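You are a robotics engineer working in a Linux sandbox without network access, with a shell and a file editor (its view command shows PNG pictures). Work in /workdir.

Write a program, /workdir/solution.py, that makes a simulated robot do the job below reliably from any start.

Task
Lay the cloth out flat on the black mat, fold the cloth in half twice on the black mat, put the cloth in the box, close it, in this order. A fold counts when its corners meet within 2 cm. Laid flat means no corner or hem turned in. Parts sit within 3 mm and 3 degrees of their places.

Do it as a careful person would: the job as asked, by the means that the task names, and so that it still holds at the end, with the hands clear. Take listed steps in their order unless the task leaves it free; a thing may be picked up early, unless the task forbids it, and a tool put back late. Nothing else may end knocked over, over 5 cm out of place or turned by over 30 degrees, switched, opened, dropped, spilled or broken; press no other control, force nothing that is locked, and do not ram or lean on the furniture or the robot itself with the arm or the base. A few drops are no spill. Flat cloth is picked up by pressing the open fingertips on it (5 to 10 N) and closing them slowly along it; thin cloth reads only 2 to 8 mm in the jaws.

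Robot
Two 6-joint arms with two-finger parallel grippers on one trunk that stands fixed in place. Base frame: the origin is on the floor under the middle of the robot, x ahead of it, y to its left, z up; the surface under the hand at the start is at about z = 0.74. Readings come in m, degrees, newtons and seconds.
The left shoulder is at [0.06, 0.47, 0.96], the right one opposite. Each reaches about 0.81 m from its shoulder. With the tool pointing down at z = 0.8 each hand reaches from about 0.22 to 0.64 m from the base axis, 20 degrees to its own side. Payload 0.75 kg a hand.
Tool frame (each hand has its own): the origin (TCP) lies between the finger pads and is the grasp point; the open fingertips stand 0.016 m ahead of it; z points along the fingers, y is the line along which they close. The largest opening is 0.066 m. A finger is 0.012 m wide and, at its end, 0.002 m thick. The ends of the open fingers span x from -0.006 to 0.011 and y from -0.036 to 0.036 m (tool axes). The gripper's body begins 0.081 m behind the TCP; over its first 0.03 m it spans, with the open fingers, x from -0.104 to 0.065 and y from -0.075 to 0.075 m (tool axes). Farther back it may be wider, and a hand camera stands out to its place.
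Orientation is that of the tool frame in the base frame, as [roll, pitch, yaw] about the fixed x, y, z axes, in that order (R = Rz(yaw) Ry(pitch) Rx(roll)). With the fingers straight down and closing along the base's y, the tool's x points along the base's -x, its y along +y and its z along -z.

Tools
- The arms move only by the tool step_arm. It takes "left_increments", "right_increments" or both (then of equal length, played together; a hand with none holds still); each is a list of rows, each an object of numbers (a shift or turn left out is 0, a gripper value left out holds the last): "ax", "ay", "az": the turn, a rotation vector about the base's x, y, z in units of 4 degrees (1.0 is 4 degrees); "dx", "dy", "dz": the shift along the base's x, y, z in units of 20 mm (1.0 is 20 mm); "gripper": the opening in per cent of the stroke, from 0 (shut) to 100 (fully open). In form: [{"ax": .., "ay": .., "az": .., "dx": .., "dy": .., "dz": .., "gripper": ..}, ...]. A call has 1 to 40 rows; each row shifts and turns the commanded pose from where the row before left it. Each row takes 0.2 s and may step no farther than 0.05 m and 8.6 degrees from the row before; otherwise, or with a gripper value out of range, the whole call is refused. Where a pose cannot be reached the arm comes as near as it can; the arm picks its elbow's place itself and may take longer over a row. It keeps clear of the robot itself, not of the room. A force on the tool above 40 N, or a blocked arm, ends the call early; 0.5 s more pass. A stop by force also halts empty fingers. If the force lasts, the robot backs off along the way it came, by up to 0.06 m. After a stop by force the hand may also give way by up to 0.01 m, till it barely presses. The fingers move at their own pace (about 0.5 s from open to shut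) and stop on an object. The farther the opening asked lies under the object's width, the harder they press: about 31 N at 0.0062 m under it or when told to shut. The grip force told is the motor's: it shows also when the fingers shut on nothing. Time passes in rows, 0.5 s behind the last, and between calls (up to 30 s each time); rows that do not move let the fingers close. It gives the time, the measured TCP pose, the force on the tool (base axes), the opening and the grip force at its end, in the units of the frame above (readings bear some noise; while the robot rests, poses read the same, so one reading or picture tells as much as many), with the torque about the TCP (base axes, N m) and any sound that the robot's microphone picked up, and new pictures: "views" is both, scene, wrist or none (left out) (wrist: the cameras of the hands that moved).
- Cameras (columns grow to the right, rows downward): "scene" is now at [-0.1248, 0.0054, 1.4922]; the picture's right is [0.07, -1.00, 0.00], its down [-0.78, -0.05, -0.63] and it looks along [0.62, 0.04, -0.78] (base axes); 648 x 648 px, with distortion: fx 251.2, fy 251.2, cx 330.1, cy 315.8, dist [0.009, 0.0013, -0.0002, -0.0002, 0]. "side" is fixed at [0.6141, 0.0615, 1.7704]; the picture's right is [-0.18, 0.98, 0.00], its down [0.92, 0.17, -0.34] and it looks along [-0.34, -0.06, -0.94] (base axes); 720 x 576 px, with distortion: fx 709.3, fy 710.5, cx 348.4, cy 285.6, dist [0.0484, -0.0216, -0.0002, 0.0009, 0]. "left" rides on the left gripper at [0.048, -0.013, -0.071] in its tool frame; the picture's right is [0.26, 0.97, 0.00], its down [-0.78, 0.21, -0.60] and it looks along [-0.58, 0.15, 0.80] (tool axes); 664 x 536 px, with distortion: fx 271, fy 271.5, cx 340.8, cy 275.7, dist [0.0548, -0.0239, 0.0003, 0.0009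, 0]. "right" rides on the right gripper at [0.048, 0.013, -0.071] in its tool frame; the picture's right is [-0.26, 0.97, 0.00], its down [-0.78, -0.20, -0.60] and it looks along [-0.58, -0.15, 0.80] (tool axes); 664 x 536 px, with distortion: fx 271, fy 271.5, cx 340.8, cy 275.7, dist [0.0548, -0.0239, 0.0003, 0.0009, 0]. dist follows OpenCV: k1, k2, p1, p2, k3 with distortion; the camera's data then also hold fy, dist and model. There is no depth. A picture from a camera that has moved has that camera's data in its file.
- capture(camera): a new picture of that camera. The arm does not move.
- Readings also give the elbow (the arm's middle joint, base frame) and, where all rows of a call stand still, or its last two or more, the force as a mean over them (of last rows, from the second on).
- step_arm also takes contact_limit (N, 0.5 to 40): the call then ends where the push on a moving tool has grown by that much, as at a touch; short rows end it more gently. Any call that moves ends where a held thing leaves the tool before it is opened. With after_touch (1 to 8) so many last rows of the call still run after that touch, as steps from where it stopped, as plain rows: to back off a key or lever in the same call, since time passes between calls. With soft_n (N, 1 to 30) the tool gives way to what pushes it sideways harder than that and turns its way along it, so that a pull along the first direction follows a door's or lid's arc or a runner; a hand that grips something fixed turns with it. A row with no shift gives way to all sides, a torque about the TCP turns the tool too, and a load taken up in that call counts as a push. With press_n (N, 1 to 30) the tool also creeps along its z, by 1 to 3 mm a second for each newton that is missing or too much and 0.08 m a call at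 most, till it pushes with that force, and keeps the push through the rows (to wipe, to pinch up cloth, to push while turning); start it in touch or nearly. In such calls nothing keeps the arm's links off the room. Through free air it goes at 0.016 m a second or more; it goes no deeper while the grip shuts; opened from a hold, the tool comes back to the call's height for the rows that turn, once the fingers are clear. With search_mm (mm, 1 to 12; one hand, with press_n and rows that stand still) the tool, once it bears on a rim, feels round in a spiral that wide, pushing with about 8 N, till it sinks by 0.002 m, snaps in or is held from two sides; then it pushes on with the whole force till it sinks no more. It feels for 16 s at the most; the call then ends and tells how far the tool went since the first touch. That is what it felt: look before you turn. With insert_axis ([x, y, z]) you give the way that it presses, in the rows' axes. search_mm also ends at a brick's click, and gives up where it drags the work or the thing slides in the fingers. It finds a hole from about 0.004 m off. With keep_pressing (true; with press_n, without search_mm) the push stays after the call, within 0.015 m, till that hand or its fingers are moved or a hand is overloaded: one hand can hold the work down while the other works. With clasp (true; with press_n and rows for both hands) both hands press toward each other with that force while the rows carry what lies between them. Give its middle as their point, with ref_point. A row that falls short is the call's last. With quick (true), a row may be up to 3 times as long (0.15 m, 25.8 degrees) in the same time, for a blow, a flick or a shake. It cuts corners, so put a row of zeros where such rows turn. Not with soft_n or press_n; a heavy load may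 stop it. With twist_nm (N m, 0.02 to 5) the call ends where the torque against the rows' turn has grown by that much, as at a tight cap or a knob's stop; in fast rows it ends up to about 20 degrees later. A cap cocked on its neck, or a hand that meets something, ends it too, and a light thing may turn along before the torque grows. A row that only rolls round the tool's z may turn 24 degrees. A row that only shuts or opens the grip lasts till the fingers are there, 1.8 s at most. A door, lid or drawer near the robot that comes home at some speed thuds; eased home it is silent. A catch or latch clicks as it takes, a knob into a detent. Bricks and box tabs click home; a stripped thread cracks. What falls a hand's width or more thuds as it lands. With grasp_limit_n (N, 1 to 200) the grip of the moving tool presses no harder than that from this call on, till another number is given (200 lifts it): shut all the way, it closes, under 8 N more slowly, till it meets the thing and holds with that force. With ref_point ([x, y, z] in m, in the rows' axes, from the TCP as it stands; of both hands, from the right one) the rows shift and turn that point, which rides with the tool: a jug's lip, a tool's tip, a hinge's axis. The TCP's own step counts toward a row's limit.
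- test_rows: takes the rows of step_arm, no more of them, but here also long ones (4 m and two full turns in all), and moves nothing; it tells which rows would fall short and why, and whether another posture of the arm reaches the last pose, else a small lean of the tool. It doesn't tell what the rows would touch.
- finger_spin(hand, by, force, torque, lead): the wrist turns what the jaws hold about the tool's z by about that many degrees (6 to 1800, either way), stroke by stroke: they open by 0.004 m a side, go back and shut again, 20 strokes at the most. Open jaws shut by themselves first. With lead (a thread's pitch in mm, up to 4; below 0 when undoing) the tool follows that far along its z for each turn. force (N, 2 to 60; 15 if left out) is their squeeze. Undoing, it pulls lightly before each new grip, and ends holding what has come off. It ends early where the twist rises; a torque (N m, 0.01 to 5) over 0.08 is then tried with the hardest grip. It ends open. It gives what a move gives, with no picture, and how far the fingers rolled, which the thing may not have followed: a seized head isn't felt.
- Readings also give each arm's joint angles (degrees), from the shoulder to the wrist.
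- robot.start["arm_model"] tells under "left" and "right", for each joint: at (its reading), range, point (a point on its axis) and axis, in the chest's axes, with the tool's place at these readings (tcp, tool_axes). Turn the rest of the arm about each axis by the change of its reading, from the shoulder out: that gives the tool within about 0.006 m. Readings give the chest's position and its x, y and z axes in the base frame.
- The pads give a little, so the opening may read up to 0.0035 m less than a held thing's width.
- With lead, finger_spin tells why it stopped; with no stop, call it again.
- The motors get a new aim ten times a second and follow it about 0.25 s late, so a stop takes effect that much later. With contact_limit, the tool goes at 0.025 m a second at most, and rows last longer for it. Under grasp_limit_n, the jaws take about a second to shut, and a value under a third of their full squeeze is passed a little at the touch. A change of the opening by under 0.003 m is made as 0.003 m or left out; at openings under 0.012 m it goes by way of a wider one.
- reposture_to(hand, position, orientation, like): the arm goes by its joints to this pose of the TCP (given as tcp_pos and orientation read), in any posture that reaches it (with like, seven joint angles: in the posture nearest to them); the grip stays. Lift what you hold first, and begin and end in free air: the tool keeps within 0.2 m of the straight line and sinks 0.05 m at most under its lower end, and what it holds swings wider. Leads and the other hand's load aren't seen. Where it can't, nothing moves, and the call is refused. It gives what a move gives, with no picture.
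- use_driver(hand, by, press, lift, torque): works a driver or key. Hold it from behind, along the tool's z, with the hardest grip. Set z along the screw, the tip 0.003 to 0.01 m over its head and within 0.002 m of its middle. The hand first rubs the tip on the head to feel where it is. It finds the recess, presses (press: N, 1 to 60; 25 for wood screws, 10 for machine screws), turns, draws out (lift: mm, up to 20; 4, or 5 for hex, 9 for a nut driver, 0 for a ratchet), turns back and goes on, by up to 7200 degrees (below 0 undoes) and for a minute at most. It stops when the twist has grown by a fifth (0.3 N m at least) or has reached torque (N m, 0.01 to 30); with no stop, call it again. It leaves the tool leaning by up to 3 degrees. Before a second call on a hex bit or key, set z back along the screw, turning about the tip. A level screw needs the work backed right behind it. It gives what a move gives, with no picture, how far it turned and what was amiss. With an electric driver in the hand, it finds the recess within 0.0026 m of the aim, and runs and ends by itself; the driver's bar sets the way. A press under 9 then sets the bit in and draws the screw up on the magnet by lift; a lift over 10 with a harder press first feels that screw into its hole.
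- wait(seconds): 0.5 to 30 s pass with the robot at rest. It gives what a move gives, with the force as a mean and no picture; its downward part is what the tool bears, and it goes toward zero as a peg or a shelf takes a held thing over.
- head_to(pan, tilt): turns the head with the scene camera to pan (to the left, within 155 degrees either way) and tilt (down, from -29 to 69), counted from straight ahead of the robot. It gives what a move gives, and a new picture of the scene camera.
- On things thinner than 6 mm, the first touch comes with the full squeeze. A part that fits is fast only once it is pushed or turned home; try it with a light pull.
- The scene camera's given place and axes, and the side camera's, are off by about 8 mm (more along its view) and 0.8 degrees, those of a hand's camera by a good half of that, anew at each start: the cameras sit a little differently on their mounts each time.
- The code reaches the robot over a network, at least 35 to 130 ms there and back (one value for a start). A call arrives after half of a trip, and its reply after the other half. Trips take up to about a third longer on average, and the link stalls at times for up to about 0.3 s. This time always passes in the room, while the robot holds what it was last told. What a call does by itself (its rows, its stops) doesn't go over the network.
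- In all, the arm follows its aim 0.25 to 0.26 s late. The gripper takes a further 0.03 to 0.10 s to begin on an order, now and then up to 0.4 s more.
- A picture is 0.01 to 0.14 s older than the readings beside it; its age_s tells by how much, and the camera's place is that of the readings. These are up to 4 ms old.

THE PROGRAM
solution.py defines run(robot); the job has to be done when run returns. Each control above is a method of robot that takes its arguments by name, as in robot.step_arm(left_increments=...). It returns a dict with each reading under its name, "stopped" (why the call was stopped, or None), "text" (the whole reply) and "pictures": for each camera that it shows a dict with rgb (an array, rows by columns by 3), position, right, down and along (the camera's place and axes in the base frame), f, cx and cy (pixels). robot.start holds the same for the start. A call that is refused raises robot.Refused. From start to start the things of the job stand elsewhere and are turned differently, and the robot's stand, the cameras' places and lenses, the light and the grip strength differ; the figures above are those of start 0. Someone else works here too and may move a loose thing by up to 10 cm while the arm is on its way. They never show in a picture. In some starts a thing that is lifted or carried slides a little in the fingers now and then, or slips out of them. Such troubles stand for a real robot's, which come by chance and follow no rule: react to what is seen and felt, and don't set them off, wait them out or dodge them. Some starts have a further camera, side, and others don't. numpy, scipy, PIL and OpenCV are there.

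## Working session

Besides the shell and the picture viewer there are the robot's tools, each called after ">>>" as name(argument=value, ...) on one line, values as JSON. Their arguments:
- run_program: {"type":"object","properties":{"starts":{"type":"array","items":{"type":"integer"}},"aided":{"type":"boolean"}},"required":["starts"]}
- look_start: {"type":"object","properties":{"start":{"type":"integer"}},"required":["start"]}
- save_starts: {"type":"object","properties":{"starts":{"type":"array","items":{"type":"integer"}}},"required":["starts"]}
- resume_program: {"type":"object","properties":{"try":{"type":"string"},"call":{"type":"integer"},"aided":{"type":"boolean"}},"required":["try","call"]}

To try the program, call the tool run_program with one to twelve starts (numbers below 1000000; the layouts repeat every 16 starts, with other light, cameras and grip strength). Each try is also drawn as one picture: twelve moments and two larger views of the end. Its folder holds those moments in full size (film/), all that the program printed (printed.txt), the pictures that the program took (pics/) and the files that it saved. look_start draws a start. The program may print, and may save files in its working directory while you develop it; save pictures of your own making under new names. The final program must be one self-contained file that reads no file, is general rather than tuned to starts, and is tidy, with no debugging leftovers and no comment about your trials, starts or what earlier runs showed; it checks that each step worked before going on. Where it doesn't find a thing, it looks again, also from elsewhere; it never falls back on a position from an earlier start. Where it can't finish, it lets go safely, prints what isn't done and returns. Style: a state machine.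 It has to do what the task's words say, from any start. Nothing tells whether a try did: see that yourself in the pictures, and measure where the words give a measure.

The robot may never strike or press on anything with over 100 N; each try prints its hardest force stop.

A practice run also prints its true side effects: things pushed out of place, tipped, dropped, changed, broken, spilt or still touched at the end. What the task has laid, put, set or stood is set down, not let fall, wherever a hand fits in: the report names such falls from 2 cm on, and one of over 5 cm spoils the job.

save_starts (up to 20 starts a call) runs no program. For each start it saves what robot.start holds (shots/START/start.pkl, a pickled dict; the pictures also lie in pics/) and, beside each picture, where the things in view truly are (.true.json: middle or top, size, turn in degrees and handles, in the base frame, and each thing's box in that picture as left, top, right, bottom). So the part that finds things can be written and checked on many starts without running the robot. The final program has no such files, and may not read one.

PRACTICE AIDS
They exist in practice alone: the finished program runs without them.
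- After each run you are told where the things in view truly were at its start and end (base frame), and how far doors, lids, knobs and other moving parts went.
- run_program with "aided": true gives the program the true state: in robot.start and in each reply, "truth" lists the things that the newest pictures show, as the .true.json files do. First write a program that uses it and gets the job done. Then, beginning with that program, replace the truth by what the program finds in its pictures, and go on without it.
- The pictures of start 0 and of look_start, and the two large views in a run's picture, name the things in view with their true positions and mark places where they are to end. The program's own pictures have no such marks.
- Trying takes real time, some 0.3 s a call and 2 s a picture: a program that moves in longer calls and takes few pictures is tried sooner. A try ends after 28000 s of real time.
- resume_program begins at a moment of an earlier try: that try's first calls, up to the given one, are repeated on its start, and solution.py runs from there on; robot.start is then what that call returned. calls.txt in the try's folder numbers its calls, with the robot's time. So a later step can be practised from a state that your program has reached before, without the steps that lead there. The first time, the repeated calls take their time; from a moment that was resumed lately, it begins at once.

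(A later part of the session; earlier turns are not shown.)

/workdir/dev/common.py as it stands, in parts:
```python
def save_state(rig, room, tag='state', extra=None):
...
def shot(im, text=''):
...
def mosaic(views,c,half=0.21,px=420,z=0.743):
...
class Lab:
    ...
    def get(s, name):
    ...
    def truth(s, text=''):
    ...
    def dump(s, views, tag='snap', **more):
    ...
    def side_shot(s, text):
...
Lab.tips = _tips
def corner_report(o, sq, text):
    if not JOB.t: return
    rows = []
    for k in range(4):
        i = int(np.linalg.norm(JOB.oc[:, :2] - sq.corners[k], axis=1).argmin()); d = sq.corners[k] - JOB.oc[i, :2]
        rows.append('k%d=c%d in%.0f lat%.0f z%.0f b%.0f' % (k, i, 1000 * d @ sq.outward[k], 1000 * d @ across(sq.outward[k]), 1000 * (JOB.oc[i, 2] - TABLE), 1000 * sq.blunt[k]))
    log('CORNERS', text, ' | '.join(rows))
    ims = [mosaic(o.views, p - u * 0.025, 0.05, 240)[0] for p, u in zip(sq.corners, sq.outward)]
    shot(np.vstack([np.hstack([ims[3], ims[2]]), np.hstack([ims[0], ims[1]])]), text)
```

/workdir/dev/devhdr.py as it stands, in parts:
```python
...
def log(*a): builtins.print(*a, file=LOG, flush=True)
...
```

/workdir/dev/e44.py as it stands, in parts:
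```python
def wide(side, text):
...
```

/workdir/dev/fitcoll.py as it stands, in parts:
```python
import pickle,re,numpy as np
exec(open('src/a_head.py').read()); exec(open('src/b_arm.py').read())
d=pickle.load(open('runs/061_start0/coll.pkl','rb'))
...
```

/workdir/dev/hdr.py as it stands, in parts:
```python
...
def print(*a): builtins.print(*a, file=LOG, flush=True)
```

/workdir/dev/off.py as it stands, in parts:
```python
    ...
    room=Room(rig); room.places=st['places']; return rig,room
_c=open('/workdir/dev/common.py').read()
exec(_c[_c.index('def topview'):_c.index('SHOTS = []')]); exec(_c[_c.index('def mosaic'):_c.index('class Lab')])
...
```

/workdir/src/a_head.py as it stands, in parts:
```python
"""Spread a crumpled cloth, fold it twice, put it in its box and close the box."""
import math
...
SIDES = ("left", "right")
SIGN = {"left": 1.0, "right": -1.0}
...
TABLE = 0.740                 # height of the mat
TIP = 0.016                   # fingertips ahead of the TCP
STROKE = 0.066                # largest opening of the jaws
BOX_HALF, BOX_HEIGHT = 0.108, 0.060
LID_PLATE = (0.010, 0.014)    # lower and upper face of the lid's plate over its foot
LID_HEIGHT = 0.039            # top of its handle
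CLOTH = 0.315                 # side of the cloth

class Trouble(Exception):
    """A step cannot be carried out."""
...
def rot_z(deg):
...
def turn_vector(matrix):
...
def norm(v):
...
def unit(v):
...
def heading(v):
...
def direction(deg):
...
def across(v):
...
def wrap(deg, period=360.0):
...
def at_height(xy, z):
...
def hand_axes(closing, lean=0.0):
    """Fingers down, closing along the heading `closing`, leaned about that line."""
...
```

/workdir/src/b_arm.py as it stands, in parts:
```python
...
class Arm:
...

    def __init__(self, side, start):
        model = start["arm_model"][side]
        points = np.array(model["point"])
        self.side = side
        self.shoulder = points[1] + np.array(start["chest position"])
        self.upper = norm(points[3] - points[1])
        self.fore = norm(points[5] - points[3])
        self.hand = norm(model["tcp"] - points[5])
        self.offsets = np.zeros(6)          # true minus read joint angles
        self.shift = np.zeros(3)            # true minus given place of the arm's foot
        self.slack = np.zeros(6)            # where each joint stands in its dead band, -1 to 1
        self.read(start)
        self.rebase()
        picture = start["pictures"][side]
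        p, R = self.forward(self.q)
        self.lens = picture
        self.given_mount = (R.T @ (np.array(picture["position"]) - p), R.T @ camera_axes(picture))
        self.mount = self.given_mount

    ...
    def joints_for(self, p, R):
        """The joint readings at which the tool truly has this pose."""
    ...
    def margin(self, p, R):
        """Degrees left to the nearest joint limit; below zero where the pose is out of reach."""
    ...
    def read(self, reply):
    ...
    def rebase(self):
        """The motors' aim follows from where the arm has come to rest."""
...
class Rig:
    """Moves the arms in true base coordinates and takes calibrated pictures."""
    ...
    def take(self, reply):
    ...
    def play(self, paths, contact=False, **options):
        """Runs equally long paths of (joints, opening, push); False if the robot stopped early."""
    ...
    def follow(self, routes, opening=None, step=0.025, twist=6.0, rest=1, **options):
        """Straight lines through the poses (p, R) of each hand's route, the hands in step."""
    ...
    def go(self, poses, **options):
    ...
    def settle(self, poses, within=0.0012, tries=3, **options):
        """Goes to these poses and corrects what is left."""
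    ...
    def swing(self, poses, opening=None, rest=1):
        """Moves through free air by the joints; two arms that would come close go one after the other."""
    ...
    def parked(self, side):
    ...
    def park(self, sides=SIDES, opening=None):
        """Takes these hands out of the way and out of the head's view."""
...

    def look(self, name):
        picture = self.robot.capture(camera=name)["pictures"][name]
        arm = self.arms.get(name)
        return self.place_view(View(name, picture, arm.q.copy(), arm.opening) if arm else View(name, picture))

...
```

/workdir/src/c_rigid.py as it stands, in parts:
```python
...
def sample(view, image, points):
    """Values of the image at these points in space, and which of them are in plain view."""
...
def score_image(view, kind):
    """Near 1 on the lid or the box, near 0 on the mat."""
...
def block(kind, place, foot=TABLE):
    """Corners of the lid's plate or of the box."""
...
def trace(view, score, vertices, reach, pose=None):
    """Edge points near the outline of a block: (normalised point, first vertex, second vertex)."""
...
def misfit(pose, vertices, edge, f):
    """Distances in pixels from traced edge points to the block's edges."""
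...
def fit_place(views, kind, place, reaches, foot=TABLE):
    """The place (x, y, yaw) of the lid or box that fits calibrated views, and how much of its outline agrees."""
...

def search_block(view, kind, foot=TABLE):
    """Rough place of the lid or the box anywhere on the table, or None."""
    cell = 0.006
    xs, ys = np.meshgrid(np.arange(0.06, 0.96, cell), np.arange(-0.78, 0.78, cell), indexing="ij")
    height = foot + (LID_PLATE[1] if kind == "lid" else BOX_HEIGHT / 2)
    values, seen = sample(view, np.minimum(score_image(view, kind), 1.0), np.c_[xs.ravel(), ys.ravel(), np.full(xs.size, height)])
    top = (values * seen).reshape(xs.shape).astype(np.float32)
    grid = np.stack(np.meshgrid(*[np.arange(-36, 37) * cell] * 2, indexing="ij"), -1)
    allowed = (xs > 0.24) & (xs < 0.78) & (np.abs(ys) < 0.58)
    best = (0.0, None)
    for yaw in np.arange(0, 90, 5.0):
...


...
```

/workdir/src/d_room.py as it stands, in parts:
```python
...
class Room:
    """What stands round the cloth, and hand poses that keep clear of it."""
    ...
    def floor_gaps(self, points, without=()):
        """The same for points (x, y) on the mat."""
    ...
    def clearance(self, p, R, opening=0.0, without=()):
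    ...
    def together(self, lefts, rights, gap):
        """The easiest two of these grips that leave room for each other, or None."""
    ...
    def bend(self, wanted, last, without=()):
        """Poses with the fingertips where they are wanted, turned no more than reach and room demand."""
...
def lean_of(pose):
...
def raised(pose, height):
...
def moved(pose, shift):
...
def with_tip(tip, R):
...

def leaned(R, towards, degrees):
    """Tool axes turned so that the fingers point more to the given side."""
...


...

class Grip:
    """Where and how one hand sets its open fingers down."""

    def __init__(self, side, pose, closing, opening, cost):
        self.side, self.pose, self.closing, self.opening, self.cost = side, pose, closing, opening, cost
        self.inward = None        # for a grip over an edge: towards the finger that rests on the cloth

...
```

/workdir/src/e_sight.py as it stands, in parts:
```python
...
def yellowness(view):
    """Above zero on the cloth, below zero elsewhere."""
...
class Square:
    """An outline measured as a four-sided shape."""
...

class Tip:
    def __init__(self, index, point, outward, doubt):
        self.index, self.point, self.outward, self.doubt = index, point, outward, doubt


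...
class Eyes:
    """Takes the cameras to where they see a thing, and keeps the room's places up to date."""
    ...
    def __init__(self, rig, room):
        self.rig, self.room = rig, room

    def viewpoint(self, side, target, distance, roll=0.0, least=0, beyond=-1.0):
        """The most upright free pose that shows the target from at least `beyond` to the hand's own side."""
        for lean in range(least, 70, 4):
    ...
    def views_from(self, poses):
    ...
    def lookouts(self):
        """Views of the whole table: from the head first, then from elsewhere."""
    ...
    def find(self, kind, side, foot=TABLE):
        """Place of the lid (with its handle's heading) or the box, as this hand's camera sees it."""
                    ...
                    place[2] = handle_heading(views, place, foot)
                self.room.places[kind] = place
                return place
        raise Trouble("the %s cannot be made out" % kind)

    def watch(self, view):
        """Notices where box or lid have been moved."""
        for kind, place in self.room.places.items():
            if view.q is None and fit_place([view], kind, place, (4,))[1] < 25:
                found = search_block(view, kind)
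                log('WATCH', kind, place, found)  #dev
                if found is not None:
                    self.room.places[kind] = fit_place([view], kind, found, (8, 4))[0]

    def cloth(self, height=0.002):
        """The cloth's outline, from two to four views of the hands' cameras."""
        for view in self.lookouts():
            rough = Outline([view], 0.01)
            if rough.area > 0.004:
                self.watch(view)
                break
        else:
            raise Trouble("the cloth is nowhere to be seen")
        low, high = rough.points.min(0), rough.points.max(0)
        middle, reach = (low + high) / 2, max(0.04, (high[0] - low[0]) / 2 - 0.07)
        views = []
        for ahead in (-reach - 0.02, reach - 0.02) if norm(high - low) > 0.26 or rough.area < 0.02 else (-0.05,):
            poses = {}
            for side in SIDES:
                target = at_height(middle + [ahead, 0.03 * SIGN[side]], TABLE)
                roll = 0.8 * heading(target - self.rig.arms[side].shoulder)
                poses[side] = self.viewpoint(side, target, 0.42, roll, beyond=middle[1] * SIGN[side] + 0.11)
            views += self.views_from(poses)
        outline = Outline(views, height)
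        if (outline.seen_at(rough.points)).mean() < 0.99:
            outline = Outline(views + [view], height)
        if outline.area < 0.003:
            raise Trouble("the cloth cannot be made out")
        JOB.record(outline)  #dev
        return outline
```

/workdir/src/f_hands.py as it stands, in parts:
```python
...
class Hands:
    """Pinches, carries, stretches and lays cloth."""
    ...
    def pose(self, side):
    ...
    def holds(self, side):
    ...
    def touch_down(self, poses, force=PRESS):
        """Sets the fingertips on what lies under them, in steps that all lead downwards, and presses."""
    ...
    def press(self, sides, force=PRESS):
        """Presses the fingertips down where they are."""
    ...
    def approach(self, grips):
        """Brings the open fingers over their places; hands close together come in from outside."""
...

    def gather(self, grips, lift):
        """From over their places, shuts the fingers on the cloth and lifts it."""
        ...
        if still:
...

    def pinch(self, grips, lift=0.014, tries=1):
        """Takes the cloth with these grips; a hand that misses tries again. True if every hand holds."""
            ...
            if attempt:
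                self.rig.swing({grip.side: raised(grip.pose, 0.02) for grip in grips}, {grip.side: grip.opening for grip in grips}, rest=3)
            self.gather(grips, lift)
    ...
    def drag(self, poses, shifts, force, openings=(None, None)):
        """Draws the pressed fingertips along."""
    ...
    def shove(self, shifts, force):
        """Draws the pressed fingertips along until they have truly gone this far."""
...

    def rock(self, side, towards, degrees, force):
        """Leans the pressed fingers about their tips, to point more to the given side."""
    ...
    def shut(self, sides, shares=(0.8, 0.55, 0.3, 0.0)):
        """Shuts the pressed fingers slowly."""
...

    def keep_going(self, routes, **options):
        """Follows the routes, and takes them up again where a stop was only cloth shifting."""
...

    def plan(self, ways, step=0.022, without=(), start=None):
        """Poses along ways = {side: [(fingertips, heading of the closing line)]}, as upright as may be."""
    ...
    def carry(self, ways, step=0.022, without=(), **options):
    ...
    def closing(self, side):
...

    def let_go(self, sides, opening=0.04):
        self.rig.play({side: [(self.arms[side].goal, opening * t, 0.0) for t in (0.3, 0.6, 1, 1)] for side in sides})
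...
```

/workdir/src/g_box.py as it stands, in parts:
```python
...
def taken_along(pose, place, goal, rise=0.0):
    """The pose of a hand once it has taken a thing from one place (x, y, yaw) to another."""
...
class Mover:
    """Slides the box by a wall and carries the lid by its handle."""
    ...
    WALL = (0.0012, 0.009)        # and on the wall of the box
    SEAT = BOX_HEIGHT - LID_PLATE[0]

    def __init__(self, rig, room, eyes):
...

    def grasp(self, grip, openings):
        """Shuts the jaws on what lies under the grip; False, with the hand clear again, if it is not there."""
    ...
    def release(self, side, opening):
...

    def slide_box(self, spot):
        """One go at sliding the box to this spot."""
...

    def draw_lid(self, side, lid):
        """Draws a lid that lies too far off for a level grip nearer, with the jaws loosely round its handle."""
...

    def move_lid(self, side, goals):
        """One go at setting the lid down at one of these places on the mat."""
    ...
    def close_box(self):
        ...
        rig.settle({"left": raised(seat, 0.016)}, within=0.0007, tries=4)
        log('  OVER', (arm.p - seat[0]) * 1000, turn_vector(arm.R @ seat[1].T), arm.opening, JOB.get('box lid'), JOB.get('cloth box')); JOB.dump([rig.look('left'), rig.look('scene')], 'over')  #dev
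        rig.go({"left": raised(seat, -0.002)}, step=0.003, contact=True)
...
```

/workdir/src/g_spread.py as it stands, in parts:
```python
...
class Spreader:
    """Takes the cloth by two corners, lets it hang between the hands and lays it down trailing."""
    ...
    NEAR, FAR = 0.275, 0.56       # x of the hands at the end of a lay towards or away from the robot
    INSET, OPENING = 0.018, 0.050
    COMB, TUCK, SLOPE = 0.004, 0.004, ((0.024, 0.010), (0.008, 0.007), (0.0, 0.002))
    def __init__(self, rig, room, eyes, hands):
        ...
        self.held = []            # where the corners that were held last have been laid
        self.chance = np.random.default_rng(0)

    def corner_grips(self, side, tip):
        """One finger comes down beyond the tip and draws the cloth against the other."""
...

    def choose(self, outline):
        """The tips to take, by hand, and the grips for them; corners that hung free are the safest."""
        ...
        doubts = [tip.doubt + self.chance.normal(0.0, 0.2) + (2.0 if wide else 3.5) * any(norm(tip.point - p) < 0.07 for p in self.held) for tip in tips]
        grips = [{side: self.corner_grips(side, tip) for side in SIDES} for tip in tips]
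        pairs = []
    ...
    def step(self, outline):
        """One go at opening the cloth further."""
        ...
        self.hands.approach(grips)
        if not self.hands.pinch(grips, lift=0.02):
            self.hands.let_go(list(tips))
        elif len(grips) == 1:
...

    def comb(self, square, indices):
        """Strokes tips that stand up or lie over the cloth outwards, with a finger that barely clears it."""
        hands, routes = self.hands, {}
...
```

View /workdir/view/m.png

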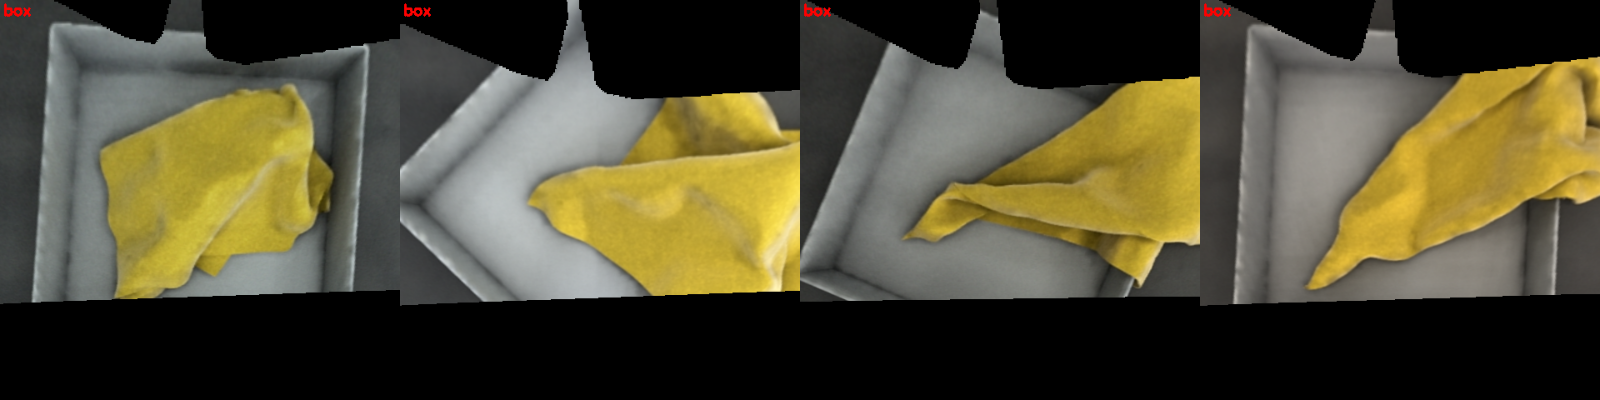

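```bash
cd /workdir; cp -r src old/src_v6; python3 - <<'P'
import re
def sub(f, a, b, n=1):
    s=open(f).read(); assert a in s, (f, a[:60]); open(f,'w').write(s.replace(a,b,n))
def cut(f, start, end, new=''):
    s=open(f).read(); i=s.index(start); j=s.index(end,i) if end else len(s); open(f,'w').write(s[:i]+new+s[j:])

# ---- room
cut('src/d_room.py','def leaned(','class Grip:')
cut('src/d_room.py','        self.inward = None',None)
# ---- rig
sub('src/b_arm.py','''    def look(self, name):''','''    def unlock(self, side):
        """Parks an arm that is stuck at a limit, in whatever way the robot finds."""
        p, R = self.parked(side)
        self.take(self.robot.reposture_to(hand=side, position=p.tolist(), orientation=Rotation.from_matrix(R).as_euler("xyz", degrees=True).tolist()))
        self.arms[side].rebase()

    def look(self, name):''')
# ---- hands
f='src/f_hands.py'
cut(f,'    def gather(','    def pinch(','''    def shut(self, sides):
        """Shuts the pressed fingers slowly, and goes on where cloth that shifts in the jaws has stopped the robot."""
        for _ in range(3):
            steps = {side: self.arms[side].opening * np.array([0.8, 0.55, 0.3, 0.0]) for side in sides}
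            if self.rig.play({side: [(self.arms[side].goal, opening * (opening > 0.012), self.PRESS) for opening in steps[side]]
                              for side in sides}, contact=True):
                break

    def gather(self, grips, lift):
        """From over their places, shuts the fingers on the cloth and lifts it."""
        poses = {grip.side: grip.pose for grip in grips}
        self.touch_down(poses)
        log('  LANDED', {k: ((self.arms[k].p - p[0]) * 1000).round(1) for k, p in poses.items()})  #dev
        self.shut(poses)
        self.keep_going({side: [raised(pose, lift)] for side, pose in poses.items()}, step=0.01)
        log('  PINCH', {g.side: (self.arms[g.side].opening, round(lean_of(g.pose))) for g in grips})  #dev

''')
sub(f,'raised(grip.pose, 0.02) for grip in grips}','raised(grip.pose, 0.028) for grip in grips}')
cut(f,'    def rock(','    def keep_going(')
# ---- spreader
f='src/g_spread.py'
cut(f,'\n    def comb(',None)
cut(f,'    INSET, OPENING =','\n    def __init__','''    DEEP, SHALLOW = (0.018, 0.050), (0.008, 0.042)      # a bite: how far in from the tip, and how wide
''')
sub(f,'''        self.chance =''','''        self.missed = False
        self.chance =''')
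cut(f,'    def corner_grips(','    def choose(','''    def corner_grips(self, side, tip, bite):
        """One finger comes down beyond the tip and draws the cloth against the other."""
        return self.room.grips(side, tip.point - tip.outward * bite[0], heading(tip.outward), bite[1], leeway=30)

''')
sub(f,'''        grips = [{side: self.corner_grips(side, tip) for''','''        bite = self.SHALLOW if wide and not self.missed else self.DEEP
        grips = [{side: self.corner_grips(side, tip, bite) for''')
sub(f,'''        if not self.hands.pinch(grips, lift=0.02):
''','''        self.missed = not self.hands.pinch(grips, lift=0.02)
        if self.missed:
''')
# ---- sight
f='src/e_sight.py'
sub(f,'''class Tip:''','''class Tip:
    """A place where the outline sticks out."""
''')
sub(f,'''  #dev


class Tip''','''  #dev

    def unevenness(self):
        """Up to 1 for a cloth that lies flat, with no corner or hem turned in."""
        return max((1.005 - self.share) / 0.035, (CLOTH - self.sides.min()) / 0.013, self.skew / 0.016,
                   self.ragged / 0.012, self.blunt.max() / 0.015)

    def strip_error(self):
        """By how much the corners miss each other if this is the cloth folded once, its hems near."""
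        if not 0.45 < self.share < 0.56 or self.sides[0] < 0.29:
            return math.inf
        return math.hypot(max(0.0, self.sides[0] - CLOTH), 2 * max(0.0, self.sides[1::2].max() - CLOTH / 2 - 0.003))

    def packet_error(self):
        """The same for the cloth folded twice."""
        if not 0.21 < self.share < 0.31:
            return math.inf
        return 2 * math.hypot(*(max(0.0, self.sides[k::2].max() - CLOTH / 2 - 0.002) for k in (0, 1)))


class Tip''')
cut(f,'    def watch(','    def cloth(','''    def watch(self, view):
        """Notices in a view of the head where box or lid have been moved."""
        for kind, place in self.room.places.items():
            if view.q is None and fit_place([view], kind, place, (4,))[1] < 25:
                found = search_block(view, kind)
                log('WATCH', kind, place, found)  #dev
                if found is not None:
                    found, agreeing = fit_place([view], kind, found, (8, 4))
                    self.room.places[kind] = found if agreeing >= 20 else place

    def glance(self):
        """Takes the hands out of the way and brings the places of box and lid up to date."""
        self.watch(next(self.lookouts()))

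    def lid_on_box(self):
        """Whether the head sees the lid on top of the box, seated or not."""
        view, box = next(self.lookouts()), self.room.places["box"]
        place = search_block(view, "lid", TABLE + SEAT)
        if place is None or norm(place[:2] - box[:2]) > 0.09:
            return False
        self.room.places["lid"] = fit_place([view], "lid", place, (8, 4), TABLE + SEAT)[0]
        return True

    def contents(self):
        """The spots (x, y) of the box's floor that cloth covers, and how much cloth shows at or beyond its rim (square metres)."""
        box, cell = self.room.places["box"], 0.003
        self.rig.park(["right"])
        views = []
        for roll in (40.0, -40.0):
            views += self.views_from({"left": self.viewpoint("left", at_height(box, TABLE + 0.03), 0.42, roll)})
        if not views:
            raise Trouble("the box cannot be looked into")
        grid = np.mgrid[-0.2:0.2:cell, -0.2:0.2:cell].reshape(2, -1).T
        points, radius = box[:2] + grid @ rot_z(box[2])[:2, :2].T, np.abs(grid).max(1)

        def shown(z):
            samples = [sample(view, yellowness(view), np.c_[points, np.full(len(points), z)]) for view in views]
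            return np.any([seen & (values > 0.05) for values, seen in samples], axis=0)

        JOB.box_shot(views)  #dev
        return points[shown(TABLE + 0.008) & (radius < BOX_HALF)], cell ** 2 * (shown(TABLE + BOX_HEIGHT) & (radius > BOX_HALF - 0.007)).sum()

''')
sub(f,'''                self.room.places[kind] = place
                return place''','''                self.room.places[kind] = place
                self.excess[kind] = fit_height(views, kind, place, foot)
                log('  HEIGHT', kind, round(1000 * self.excess[kind], 1))  #dev
                return place''')
sub(f,'''        self.rig, self.room = rig, room

    def viewpoint''','''        self.rig, self.room = rig, room
        self.excess = {}          # how much higher than expected box and lid seemed when they were last found

    def viewpoint''')
sub('src/c_rigid.py','''def search_block(''','''def fit_height(views, kind, place, foot):
    """By how much the lid or box at this place stands higher than on `foot`."""
    edges = [trace(view, score_image(view, kind), block(kind, place, foot), 6) for view in views]

    def errors(x):
        vertices = block(kind, place + x[:3] * [0.001, 0.001, 0.5], foot + x[3] / 1000)
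        return np.concatenate([misfit((v.C, v.R), vertices, e, v.f) for v, e in zip(views, edges)] + [x / 50])

    return least_squares(errors, np.zeros(4), loss="soft_l1").x[3] / 1000


def search_block(''')
sub('src/a_head.py','''CLOTH = 0.315 ''','''SEAT = BOX_HEIGHT - LID_PLATE[0]      # the foot of the lid over the mat when the box is closed
CLOTH = 0.315 ''')

# ---- box
f='src/g_box.py'
sub(f,'    SEAT = BOX_HEIGHT - LID_PLATE[0]\n','')
cut(f,'    def plan(','    def grasp(','''    def plan(self, grips, place, goals, rise=0.0, without=()):
        """The easiest grip, and the goal, with which the thing can be taken all the way."""
        options = [(grip.cost + abs(goal[2] - place[2]) / 12 + 500 * norm(goal[:2] - goals[0][:2]), grip, goal) for grip in grips for goal in goals]
        for _, grip, goal in sorted(options, key=lambda option: option[0]):
            arm = self.rig.arms[grip.side]
            places = [place + (goal - place) * t for t in np.linspace(0, 1, 13)]
            way = [taken_along(grip.pose, place, there, rise) for there in places]
            joints = np.array([arm.joints_for(*pose) for pose in way])
            gaps = [self.room.floor_gaps(square(there, BOX_HALF), without).min() for there in places]
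            if (min(arm.margin(*pose) for pose in way) > 1.5 and np.abs(np.diff(joints, axis=0)).max() < 90.0
                    and min(gaps) > min(0.004, gaps[0] - 0.002)):
                return grip, goal
        raise Trouble("no grip takes it all the way")

''')
cut(f,'    def slide_box(','    def draw_lid(','''    def slide_box(self, spot, short=0.0):
        """One go at sliding the box to this spot, or up to `short` nearer to the arm; returns where it was grasped, or None."""
        box = self.eyes.find("box", "left")
        grips = []
        for outward in (direction(box[2] + 90.0 * k) for k in range(4)):
            for grip in self.room.grips("left", box[:2] + outward * (BOX_HALF - 0.0025), heading(outward), 0.035,
                                        height=TABLE + BOX_HEIGHT - 0.02, without=("box",)):
                along = outward @ unit(spot - box[:2])
                grip.cost += 100 * (1.0 - abs(along)) + 15 * (along < 0)
                grips.append(grip)
        nearer = unit(self.rig.arms["left"].shoulder[:2] - spot) * short
        grip, goal = self.plan(grips, box, [np.r_[spot + nearer * t, box[2]] for t in (0.0, 1.0)], without=("box",))
        if not self.grasp(grip, self.WALL):
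            return None
        end = taken_along(grip.pose, box, goal)
        self.rig.follow({"left": [raised(grip.pose, 0.003), raised(end, 0.003), end]}, step=0.015, contact=True)
        self.release("left", 0.03)
        self.room.places["box"] = goal
        return box

    def take_lid(self, side, goals, foot=TABLE, rise=0.0):
        """Grasps the handle; returns the lid's place, the grip and the goal it suits, or None."""
        lid = self.eyes.find("lid", side, foot)
        height = foot + LID_PLATE[1] + 0.005 + (max(0.0, self.eyes.excess["lid"]) if foot > TABLE else 0.0)
        grips = self.room.grips(side, lid, lid[2] + 90.0, 0.05, height=height, without=("lid",))
        if not grips and foot == TABLE:
            return self.draw_lid(side, lid)
        goals = [np.r_[goal[:2], lid[2] + wrap(goal[2] - lid[2]) + extra] for goal in goals for extra in (-360.0, 0.0, 360.0)]
        grip, goal = self.plan(grips, lid, goals, rise, ("lid", "box") if rise else ("lid",))
        return (lid, grip, goal) if self.grasp(grip, self.HANDLE) else None

''')
cut(f,'    def move_lid(',None,'''    def move_lid(self, side, goals, foot=TABLE):
        """One go at setting the lid down at one of these places on the mat."""
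        rise = 0.016 if foot == TABLE else 0.028
        taken = self.take_lid(side, goals, foot, 0.0 if foot == TABLE else rise)
        if taken:
            lid, grip, goal = taken
            way = [taken_along(grip.pose, lid, lid + (goal - lid) * t, rise) for t in np.linspace(0, 1, 5)]
            end = taken_along(grip.pose, lid, goal, TABLE - foot)
            if self.rig.follow({side: way + [raised(end, 0.016)]}, step=0.02):
                self.rig.go({side: end}, step=0.006, contact=True)
                self.room.places["lid"] = goal
            elif self.holds(side, self.HANDLE):
                raise Trouble("the lid has met something")
            self.release(side, grip.opening)

    def close_box(self):
        """One go at setting the lid on the box."""
        rig, arm = self.rig, self.rig.arms["left"]
        box = self.eyes.find("box", "left")
        taken = self.take_lid("left", [box + [0.0, 0.0, 90.0 * k] for k in range(4)], rise=BOX_HEIGHT)
        if not taken:
            return
        lid, grip, goal = taken
        held = arm.p.copy(), arm.R.copy()
        way = [taken_along(held, lid, lid + (goal - lid) * t, BOX_HEIGHT + 0.018) for t in np.linspace(0, 1, 5)]
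        seat = taken_along(held, lid, goal, SEAT)
        if rig.follow({"left": way}, step=0.025) and rig.settle({"left": raised(seat, 0.016)}, within=0.0007, tries=4):
            log('  OVER', (arm.p - seat[0]) * 1000, turn_vector(arm.R @ seat[1].T), arm.opening)  #dev
            rig.go({"left": raised(seat, -0.003)}, step=0.003, contact=True)
            log('  SEAT', (arm.p - seat[0]) * 1000, turn_vector(arm.R @ seat[1].T), arm.force)  #dev
            if arm.p[2] > seat[0][2] + 0.002:
                rig.take(rig.robot.step_arm(left_increments=[{}] * 4, press_n=6, search_mm=6))
                arm.rebase()
                log('  SEARCHED', (arm.p - seat[0]) * 1000, rig.reply['text'][-300:])  #dev
        elif self.holds("left", self.HANDLE):
            raise Trouble("the lid has met something")
        self.release("left", grip.opening)
''')
P
cat > src/h_fold.py <<'E'


# ---------------------------------------------------------------- folding

class Folder:
    """Folds by lifting the fold line and laying the two halves down together, their corners trailing."""
    HANG = 0.92               # height of the fingertips while the halves hang free
    OPENING = 0.052
    LEAN = 18                 # of the fingers that take two hems at once
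    HEEL = np.array([0.008, 0.0, TIP])      # the edge of the fingertips that then touches
    LAYER = 0.0012            # thickness of the cloth
    FIRST_WAY = ((0.02, 0.878), (0.14, 0.785), (0.19, 0.762), (0.205, 0.753))       # distance gone and height
    SECOND_WAY = ((0.01, 0.892), (0.065, 0.878), (0.155, 0.80), (0.185, 0.765), (0.20, 0.753))

    def __init__(self, rig, room, hands):
        self.rig, self.room, self.hands = rig, room, hands

    def lay(self, start, way, descent, line):
        """Carries the held fold line to `start`, turns it to the heading `line` and lays it down along `way`."""
        hands = self.hands
        tips = {side: hands.tip(side)[:2] for side in SIDES}
        middle = (tips["left"] + tips["right"]) / 2
        tips = {side: tip + unit(tip - middle) * 0.002 for side, tip in tips.items()}
        twist = wrap(line - heading(tips["left"] - tips["right"]))
        course = [(middle, 0.80, 0.0), (middle, self.HANG, 0.0), (start, self.HANG, twist)]
        course += [(start + way * gone, z, twist) for gone, z in descent]
        ways = {side: [(at_height(point, z) + rot_z(angle) @ at_height(tips[side] - middle, 0.0), hands.closing(side) + angle)
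                       for point, z, angle in course] for side in SIDES}
        hands.carry({side: points[:3] for side, points in ways.items()}, step=0.015, rest=2)
        JOB.truth('hang %s' % [self.rig.arms[k].opening for k in SIDES]); JOB.side_shot('hang')  #dev
        hands.carry({side: points[3:] for side, points in ways.items()}, step=0.015, rest=2)
        JOB.truth('laid %s' % [self.rig.arms[k].opening for k in SIDES])  #dev
        hands.let_go(SIDES)

    def once(self, square):
        """Folds the flat cloth across the middle of its left and right hems."""
        corners = square.corners
        middles = {"left": (corners[0] + corners[3]) / 2, "right": (corners[1] + corners[2]) / 2}
        line = unit(middles["left"] - middles["right"])
        grips = self.room.together(*[self.room.grips(side, middles[side] - SIGN[side] * line * 0.010, heading(across(line)), self.OPENING)
                                     for side in SIDES], 0.04)
        if not grips:
            raise Trouble("the hems are out of reach")
        self.hands.approach(grips)
        if self.hands.pinch(grips, tries=3):
            self.lay(np.array([0.228, -0.02]), direction(0.0), self.FIRST_WAY, 90.0)
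        else:
            self.hands.let_go(SIDES)

    def heel_pose(self, point, line):
        R = hand_axes(heading(across(line)), self.LEAN)
        return at_height(point, TABLE + 0.002) - R @ self.HEEL, R

    def feel(self, point, line, within):
        """Sets the heel of the left fingers down on this point, to within so much along the line; returns its height."""
        arm, aim = self.rig.arms["left"], point
        for _ in range(3):
            if self.hands.tip("left")[2] < TABLE + 0.02:
                self.rig.go({"left": raised(self.hands.pose("left"), 0.03)})
            self.hands.touch_down({"left": self.heel_pose(aim, line)})
            heel = arm.p + arm.R @ self.HEEL
            miss = heel[:2] - point
            if abs(miss @ line) < within and norm(miss) < within + 0.002:
                break
            aim = aim - 0.5 * miss
        log('  FEEL', (1000 * miss).round(1), round(1000 * (heel[2] - TABLE), 2), arm.force)  #dev
        return heel[2]

    def take_hems(self, hem, line):
        """The left hand takes both layers of the strip at this point of its hems; True if it holds them.

        A pinch gathers only the layer that the fingers rest on. So the upper hem is pushed back a little, and the
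        fingers, leaning over it, gather the lower one into a loop that carries the upper one up between them.
        """
        hands, inset = self.hands, 0.004
        if self.room.clearance(*self.heel_pose(hem - line * 0.009, line), self.OPENING) < 0.003:
            raise Trouble("there is no room at the hems")
        self.rig.park(["right"])
        hands.approach([Grip("left", self.heel_pose(hem, line), None, self.OPENING, 0.0)])
        mat = self.feel(hem - line * 0.009, line, 0.004)
        layers = round((self.feel(hem + line * 0.006, line, 0.003) - mat) / self.LAYER)
        for push in (0.020 if layers > 1 else 0.014, 0.014, 0.014, 0.014):
            self.feel(hem + line * (inset + 0.012), line, 0.005)
            hands.press(["left"], 6.0)
            hands.shove({"left": line * push}, 6.0)
            before = layers  #dev
            layers = round((self.feel(hem + line * inset, line, 0.0016) - mat) / self.LAYER)
            log('  LAYERS', before, layers, inset); JOB.wide('left', 'layers %d' % layers)  #dev
            if layers == 1:
                break
            inset += 0.005 * (layers < 1)
        hands.shut(["left"])
        hands.keep_going({"left": [raised(hands.pose("left"), 0.012)]}, step=0.01)
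        log('  HEMS', self.rig.arms['left'].opening); JOB.wide('left', 'held')  #dev
        return hands.holds("left")

    def take_fold(self, point, line):
        """The right hand comes in low beside the left one and pinches the strip's folded edge; True if it holds it."""
        rig, room, along = self.rig, self.room, across(line)
        tip = at_height(self.hands.tip("left"), TABLE + 0.012)
        lefts = [Grip("left", with_tip(tip, hand_axes(heading(along), lean)), heading(along), 0.0, 0.4 * lean) for lean in range(self.LEAN, 46, 3)]
        lefts = [grip for grip in lefts if rig.arms["left"].margin(*grip.pose) > 3.0 and room.clearance(*grip.pose) > 0.006]
        grips = room.together(lefts, room.grips("right", point - line * 0.006, heading(along), self.OPENING), 0.016)
        if not grips:
            raise Trouble("the folded edge is out of reach")
        left, right = grips
        self.hands.keep_going({"left": [left.pose]}, step=0.01)
        rig.swing({"right": raised(moved(right.pose, -along * 0.10), 0.06)}, self.OPENING, rest=0)
        rig.follow({"right": [raised(moved(right.pose, -along * 0.07), 0.035), raised(right.pose, 0.025)]}, rest=0)
        return self.hands.pinch([right], tries=3)

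    def twice(self, outline, square):
        """Folds the strip across the middle of its hems, which are near, and of its folded edge."""
        along = unit(square.corners[0] + square.corners[3] - square.corners[1] - square.corners[2])
        line = -across(along)
        depths = (outline.rim[np.abs((outline.rim - square.middle) @ along) < 0.03] - square.middle) @ line
        hem, fold = (square.middle + line * np.median(part) for part in (depths[depths < 0], depths[depths > 0]))
        if not self.take_hems(hem, line):
            self.hands.let_go(["left"])
        elif self.take_fold(fold, line) and self.hands.holds("left"):
            self.lay(np.array([(hem[0] + fold[0]) / 2, 0.10]), direction(-90.0), self.SECOND_WAY, 180.0)
        else:
            self.hands.let_go(SIDES)

    def corner_grip(self, square):
        """Brings the left hand, wide open, across the corner where the four corners of the cloth lie."""
        out = square.outward[0]
        grips = self.room.grips("left", square.corners[0] - out * 0.024, heading(across(out)), STROKE, leeway=15)
        if not grips:
            raise Trouble("the folded cloth is out of reach")
        self.rig.park(["right"])
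        self.hands.approach(grips[:1])
        return grips[0]

    def herd(self, square):
        """Pushes the four corners together from both sides."""
        grip = self.corner_grip(square)
        self.hands.touch_down({"left": grip.pose}, 5.0)
        self.hands.drag({"left": grip.pose}, {"left": np.zeros(2)}, 5.0, (STROKE, 0.022))
        self.hands.let_go(["left"], 0.045)

    def stow(self, square):
        """Lifts the folded cloth by its four corners and lays it along a diagonal of the box; False if it was not picked up."""
        hands, out, box = self.hands, square.outward[0], self.room.places["box"]
        if not hands.pinch([self.corner_grip(square)]):
            hands.let_go(["left"])
            return False
        JOB.truth('taken'); JOB.wide('left', 'taken')  #dev
        length = CLOTH / math.sqrt(2) - 0.02
        way = max((direction(box[2] + 45.0 + 90.0 * k) for k in range(4)), key=lambda way: way @ out)
        floor, high = TABLE + 0.004, TABLE + BOX_HEIGHT + length + 0.03
        here, first = hands.tip("left")[:2], hands.closing("left")
        last = first + wrap(heading(way) - heading(out))
        hands.carry({"left": [(at_height(here - out * back, z), first) for back, z in ((0.02, 0.83), (0.09, 0.93), (0.10, high))]
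                     + [(at_height(box[:2] - way * 0.07, z), last) for z in (high, floor + length + 0.01)]}, step=0.015, rest=3)
        JOB.truth('over %s' % self.rig.arms['left'].opening)  #dev
        hands.carry({"left": [(at_height(box[:2] + way * gone, floor + z), last) for gone, z in
                              ((-0.05, length - 0.025), (0.02, 0.11), (0.07, 0.045), (0.085, 0.008))]}, step=0.012, without=("box",))
        JOB.truth('in %s' % self.rig.arms['left'].opening)  #dev
        hands.let_go(["left"], 0.02)
        return True

    def retrieve(self, spots):
        """Pinches the cloth at the most central of these spots in the box and takes it back to the mat."""
        hands, box = self.hands, self.room.places["box"]
        covered = (np.linalg.norm(spots[:, None] - spots[None, ::4], axis=2) < 0.025).sum(1)
        spot = spots[np.argmax(covered / covered.max() - 8.0 * np.linalg.norm(spots - box[:2], axis=1))]
        grips = self.room.grips("left", spot, box[2], 0.05, leeway=45, height=TABLE + 0.004, without=("box",))
        if not grips:
            raise Trouble("the cloth in the box is out of reach")
        hands.approach(grips[:1])
        if hands.pinch(grips[:1], tries=2):
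            way = (at_height(spot, 0.90), at_height(spot, 1.08), (0.46, 0.0, 1.08), (0.45, -0.02, 0.95), (0.36, 0.06, 0.755))
            hands.carry({"left": [(point, hands.closing("left")) for point in way]}, without=("box",))
        hands.let_go(["left"])
E
cat > src/i_job.py <<'E'


# ---------------------------------------------------------------- the job

class Job:
    """The state machine. Each state looks at what there is, does one step if need be, and names the next state."""
    LID_ASIDE, BOX_ASIDE = np.array([0.36, -0.47]), np.array([0.41, 0.39])
    HAND_OVER = np.array([0.305, -0.06])      # where both hands reach the lid
    STEPS = ("lay the cloth out flat", "fold it once", "fold it a second time", "put it in the box", "close the box")
    STATES = {                # state: steps done when it begins, visits allowed, state after trouble
        "survey": (0, 3, "survey"),
        "clear": (0, 16, "clear"),
        "spread": (0, 40, "spread"),
        "fold_once": (1, 8, "spread"),
        "check_strip": (1, 14, "check_strip"),
        "fold_twice": (2, 8, "check_packet"),
        "check_packet": (2, 16, "check_packet"),
        "stow": (3, 6, "check_stowed"),
        "check_stowed": (3, 10, "check_stowed"),
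        "return_box": (4, 6, "return_box"),
        "fetch_lid": (4, 14, "fetch_lid"),
        "close": (4, 6, "check_closed"),
        "check_closed": (4, 9, "check_closed"),
    }

    def __init__(self, robot):
        self.rig = Rig(robot)
        self.room = Room(self.rig)
        self.eyes = Eyes(self.rig, self.room)
        self.hands = Hands(self.rig, self.room)
        self.mover = Mover(self.rig, self.room, self.eyes)
        self.spreader = Spreader(self.rig, self.room, self.eyes, self.hands)
        self.folder = Folder(self.rig, self.room, self.hands)
        self.visits = dict.fromkeys(self.STATES, 0)
        self.home = None          # where the box stood before it was slid aside
        self.outline = self.square = None
        self.herded = False

    def run(self, state="survey"):
        while state != "done":
            done, allowed, fallback = self.STATES[state]
            self.visits[state] += 1
            JOB.enter(self, state)  #dev
            if self.visits[state] > allowed:
                self.make_safe()
                print("Gave up at '%s'. Not done: %s." % (state, ", ".join(self.STEPS[done:])))
                return
            try:
                state = getattr(self, state)()
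            except (Trouble, self.rig.robot.Refused) as trouble:
                print("Trouble at '%s': %s" % (state, trouble))
                log('TROUBLE', state, trouble)  #dev
                self.make_safe()
                state = fallback
        self.rig.park()
        print("The cloth lies folded in the box, and the box is closed.")

    def make_safe(self):
        """Sets down what the hands hold, lets go and takes them out of the way."""
        def attempt(action, *arguments):
            try:
                action(*arguments)
            except (Trouble, self.rig.robot.Refused):
                return False
            return True

        for arm in self.rig.arms.values():
            arm.rebase()
        holding = [side for side in SIDES if self.hands.holds(side)]
        if holding:
            attempt(self.hands.set_down, holding)
        for side in SIDES:
            if side in holding or self.hands.tip(side)[2] < TABLE + 0.12:
                attempt(self.hands.let_go, [side])
        for side in SIDES:
            if not attempt(self.rig.park, [side]):
                attempt(self.rig.unlock, side)

    def look(self):
        self.outline = self.eyes.cloth()
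        self.square = Square(self.outline)
        return self.square

    def in_the_way(self):
        """The lid or the box if it stands where the cloth is to be spread, else None."""
        places = self.room.places
        if square(places["lid"], BOX_HALF)[:, 1].max() > -0.30:
            return "lid"
        return "box" if square(places["box"], BOX_HALF)[:, 1].min() < 0.225 else None

    def patience(self, state, after):
        """Limits are set well inside the task's, and widen towards them once a state has been visited so often."""
        return min(1.5, 1.0 + 0.5 * max(0, self.visits[state] - after) / (2 * after))

    def survey(self):
        self.eyes.survey()
        return "clear"

    def clear(self):
        self.eyes.glance()
        thing = self.in_the_way()
        if thing == "lid":
            self.mover.move_lid("right", [np.r_[self.LID_ASIDE, 90.0 * k] for k in range(4)])
        elif thing == "box":
            stood = self.mover.slide_box(self.BOX_ASIDE)
            self.home = stood if self.home is None else self.home
        return "clear" if thing else "spread"

    def spread(self):
        square = self.look()
        log('UNEVEN %.2f' % square.unevenness()); square.share > 0.85 and corner_report(self.outline, square, 'laid')  #dev
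        if self.in_the_way():
            return "clear"
        if square.unevenness() < self.patience("spread", 7):
            return "fold_once"
        if self.room.floor_gaps(self.outline.middle, without=("lid",))[0] < 0.0:
            return "check_stowed"
        self.spreader.step(self.outline)
        return "spread"

    def fold_once(self):
        self.folder.once(self.square)
        return "check_strip"

    def check_strip(self):
        square = self.look()
        log('STRIP %.0f' % (1000 * square.strip_error()))  #dev
        if square.strip_error() < 0.016 * self.patience("fold_once", 1):
            return "fold_twice"
        self.spreader.held = list(square.corners[2:])
        return "spread"

    def fold_twice(self):
        self.herded = False
        self.folder.twice(self.outline, self.square)
        return "check_packet"

    def check_packet(self):
        square = self.look()
        error = square.packet_error()
        log('PACKET %.0f' % (1000 * error))  #dev
        if error < 0.02 or self.herded and error < 0.03:
            return "stow"
        if error < 0.04 and not self.herded:
            self.herded = True
            self.folder.herd(square)
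            return "check_packet"
        self.spreader.held = []
        return "check_strip" if square.share > 0.45 else "spread"

    def stow(self):
        self.eyes.find("box", "left")
        return "check_stowed" if self.folder.stow(self.square) else "check_packet"

    def check_stowed(self):
        self.eyes.glance()
        spots, over_rim = self.eyes.contents()
        log('CONTENTS', len(spots) * 9e-6, over_rim)  #dev
        if len(spots) < 50:
            return "check_packet"
        if over_rim < 0.0002 and self.visits["stow"]:
            return "return_box"
        self.folder.retrieve(spots)
        return "check_stowed"

    def return_box(self):
        self.eyes.glance()
        if self.home is None or norm(self.room.places["box"][:2] - self.home[:2]) < 0.036:
            return "fetch_lid"
        self.mover.slide_box(self.home[:2], short=0.022)
        return "return_box"

    def fetch_lid(self):
        self.eyes.glance()
        lid = self.room.places["lid"]
        if norm(lid[:2] - self.rig.arms["left"].shoulder[:2]) < norm(self.HAND_OVER - self.rig.arms["left"].shoulder[:2]) + 0.015:
            return "close"
        self.mover.move_lid("right", self.hand_over_places())
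        return "fetch_lid"

    def hand_over_places(self):
        return [np.r_[self.HAND_OVER, yaw] for yaw in (90.0, -90.0)]

    def close(self):
        self.mover.close_box()
        return "check_closed"

    def check_closed(self):
        if not self.eyes.lid_on_box():
            return "fetch_lid"
        lid, box = self.eyes.find("lid", "left", TABLE + SEAT), self.room.places["box"]
        proud = self.eyes.excess["lid"] - self.eyes.excess["box"]
        log('CLOSED?', (lid - box) * [1000, 1000, 1], proud * 1000, JOB.get('box lid'), JOB.get('cloth box'))  #dev
        if proud < 0.003 and norm(lid[:2] - box[:2]) < 0.008 and abs(wrap(lid[2] - box[2], 90.0)) < 3.0:
            return "done"
        self.mover.move_lid("left", self.hand_over_places(), TABLE + SEAT)
        return "check_closed"
E
cat > src/z_run.py <<'E'


def run(robot):
    Job(robot).run()
E
python3 - <<'P'
def sub(f, a, b, n=1):
    s=open(f).read(); assert a in s, (f, a[:60]); open(f,'w').write(s.replace(a,b,n))
sub('/workdir/src/f_hands.py','''    def let_go(self''','''    def set_down(self, sides):
        """Lowers the hands until what they hold rests on something."""
        drop = min(self.tip(side)[2] for side in sides) - TABLE - 0.012
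        poses = {side: self.pose(side) for side in sides}
        if drop > 0.0:
            low = self.room.bend({side: raised(pose, -drop) for side, pose in poses.items()}, poses, without=("box", "lid"))
            self.rig.go(low, step=0.01, contact=True, contact_limit=12)

    def let_go(self''')
sub('/workdir/dev/common.py','''def corner_report(''','''def _wide(s, side, text):
    v = s.rig.look(side); shot(v.rgb[100:400, 190:490, ::-1][::-1, ::-1].repeat(2, 0).repeat(2, 1), text)
def _box_shot(s, views):
    s.text = 'box'; s.truth('box'); s.dump(views); shot(mosaic(views, s.room.places['box'][:2], 0.16, 480, 0.75)[0], 'box')
def _enter(s, job, state):
    s.text = state; log('== %s %d t=%.0f' % (state, job.visits[state], s.rig.reply['time']))
    if state in ('fold_once', 'fold_twice', 'stow', 'return_box') or state == 'spread' and job.visits[state] == 1:
        save_state(s.rig, s.room, '%s%d' % (state, job.visits[state]), dict(home=job.home, held=job.spreader.held))
    if s.rig.reply['time'] > s.limit and state == 'spread': raise SystemExit
Lab.wide, Lab.box_shot, Lab.enter, Lab.limit = _wide, _box_shot, _enter, 1e9
def corner_report(''')
P
cat > dev/full.py <<'E'
import traceback
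def run(robot):
    global JOB
    job = Job(robot); JOB = Lab(job.rig, job.room); JOB.limit = 640
    try: job.run()
    except SystemExit: log('TIME')
    except Exception: log(traceback.format_exc())
    log('END t=%.0f' % job.rig.reply['time'], job.visits); JOB.truth('end')
E
dev/mk.sh dev/full.py; cat src/g_spread.py | tail -5
```

```text
built
        span = min(span - 0.010, 0.38)
        way_down = ((0.32, 1.07), (0.29, 1.0), (0.13, 0.83), (0.04, 0.775), (0.0, 0.752))
        hands.carry({side: [((end - way * back, self.LANE + SIGN[side] * span / 2, z), closing[side]) for back, z in way_down] for side in SIDES})
        self.held = [hands.tip(side)[:2] for side in SIDES]
        hands.let_go(SIDES)
```

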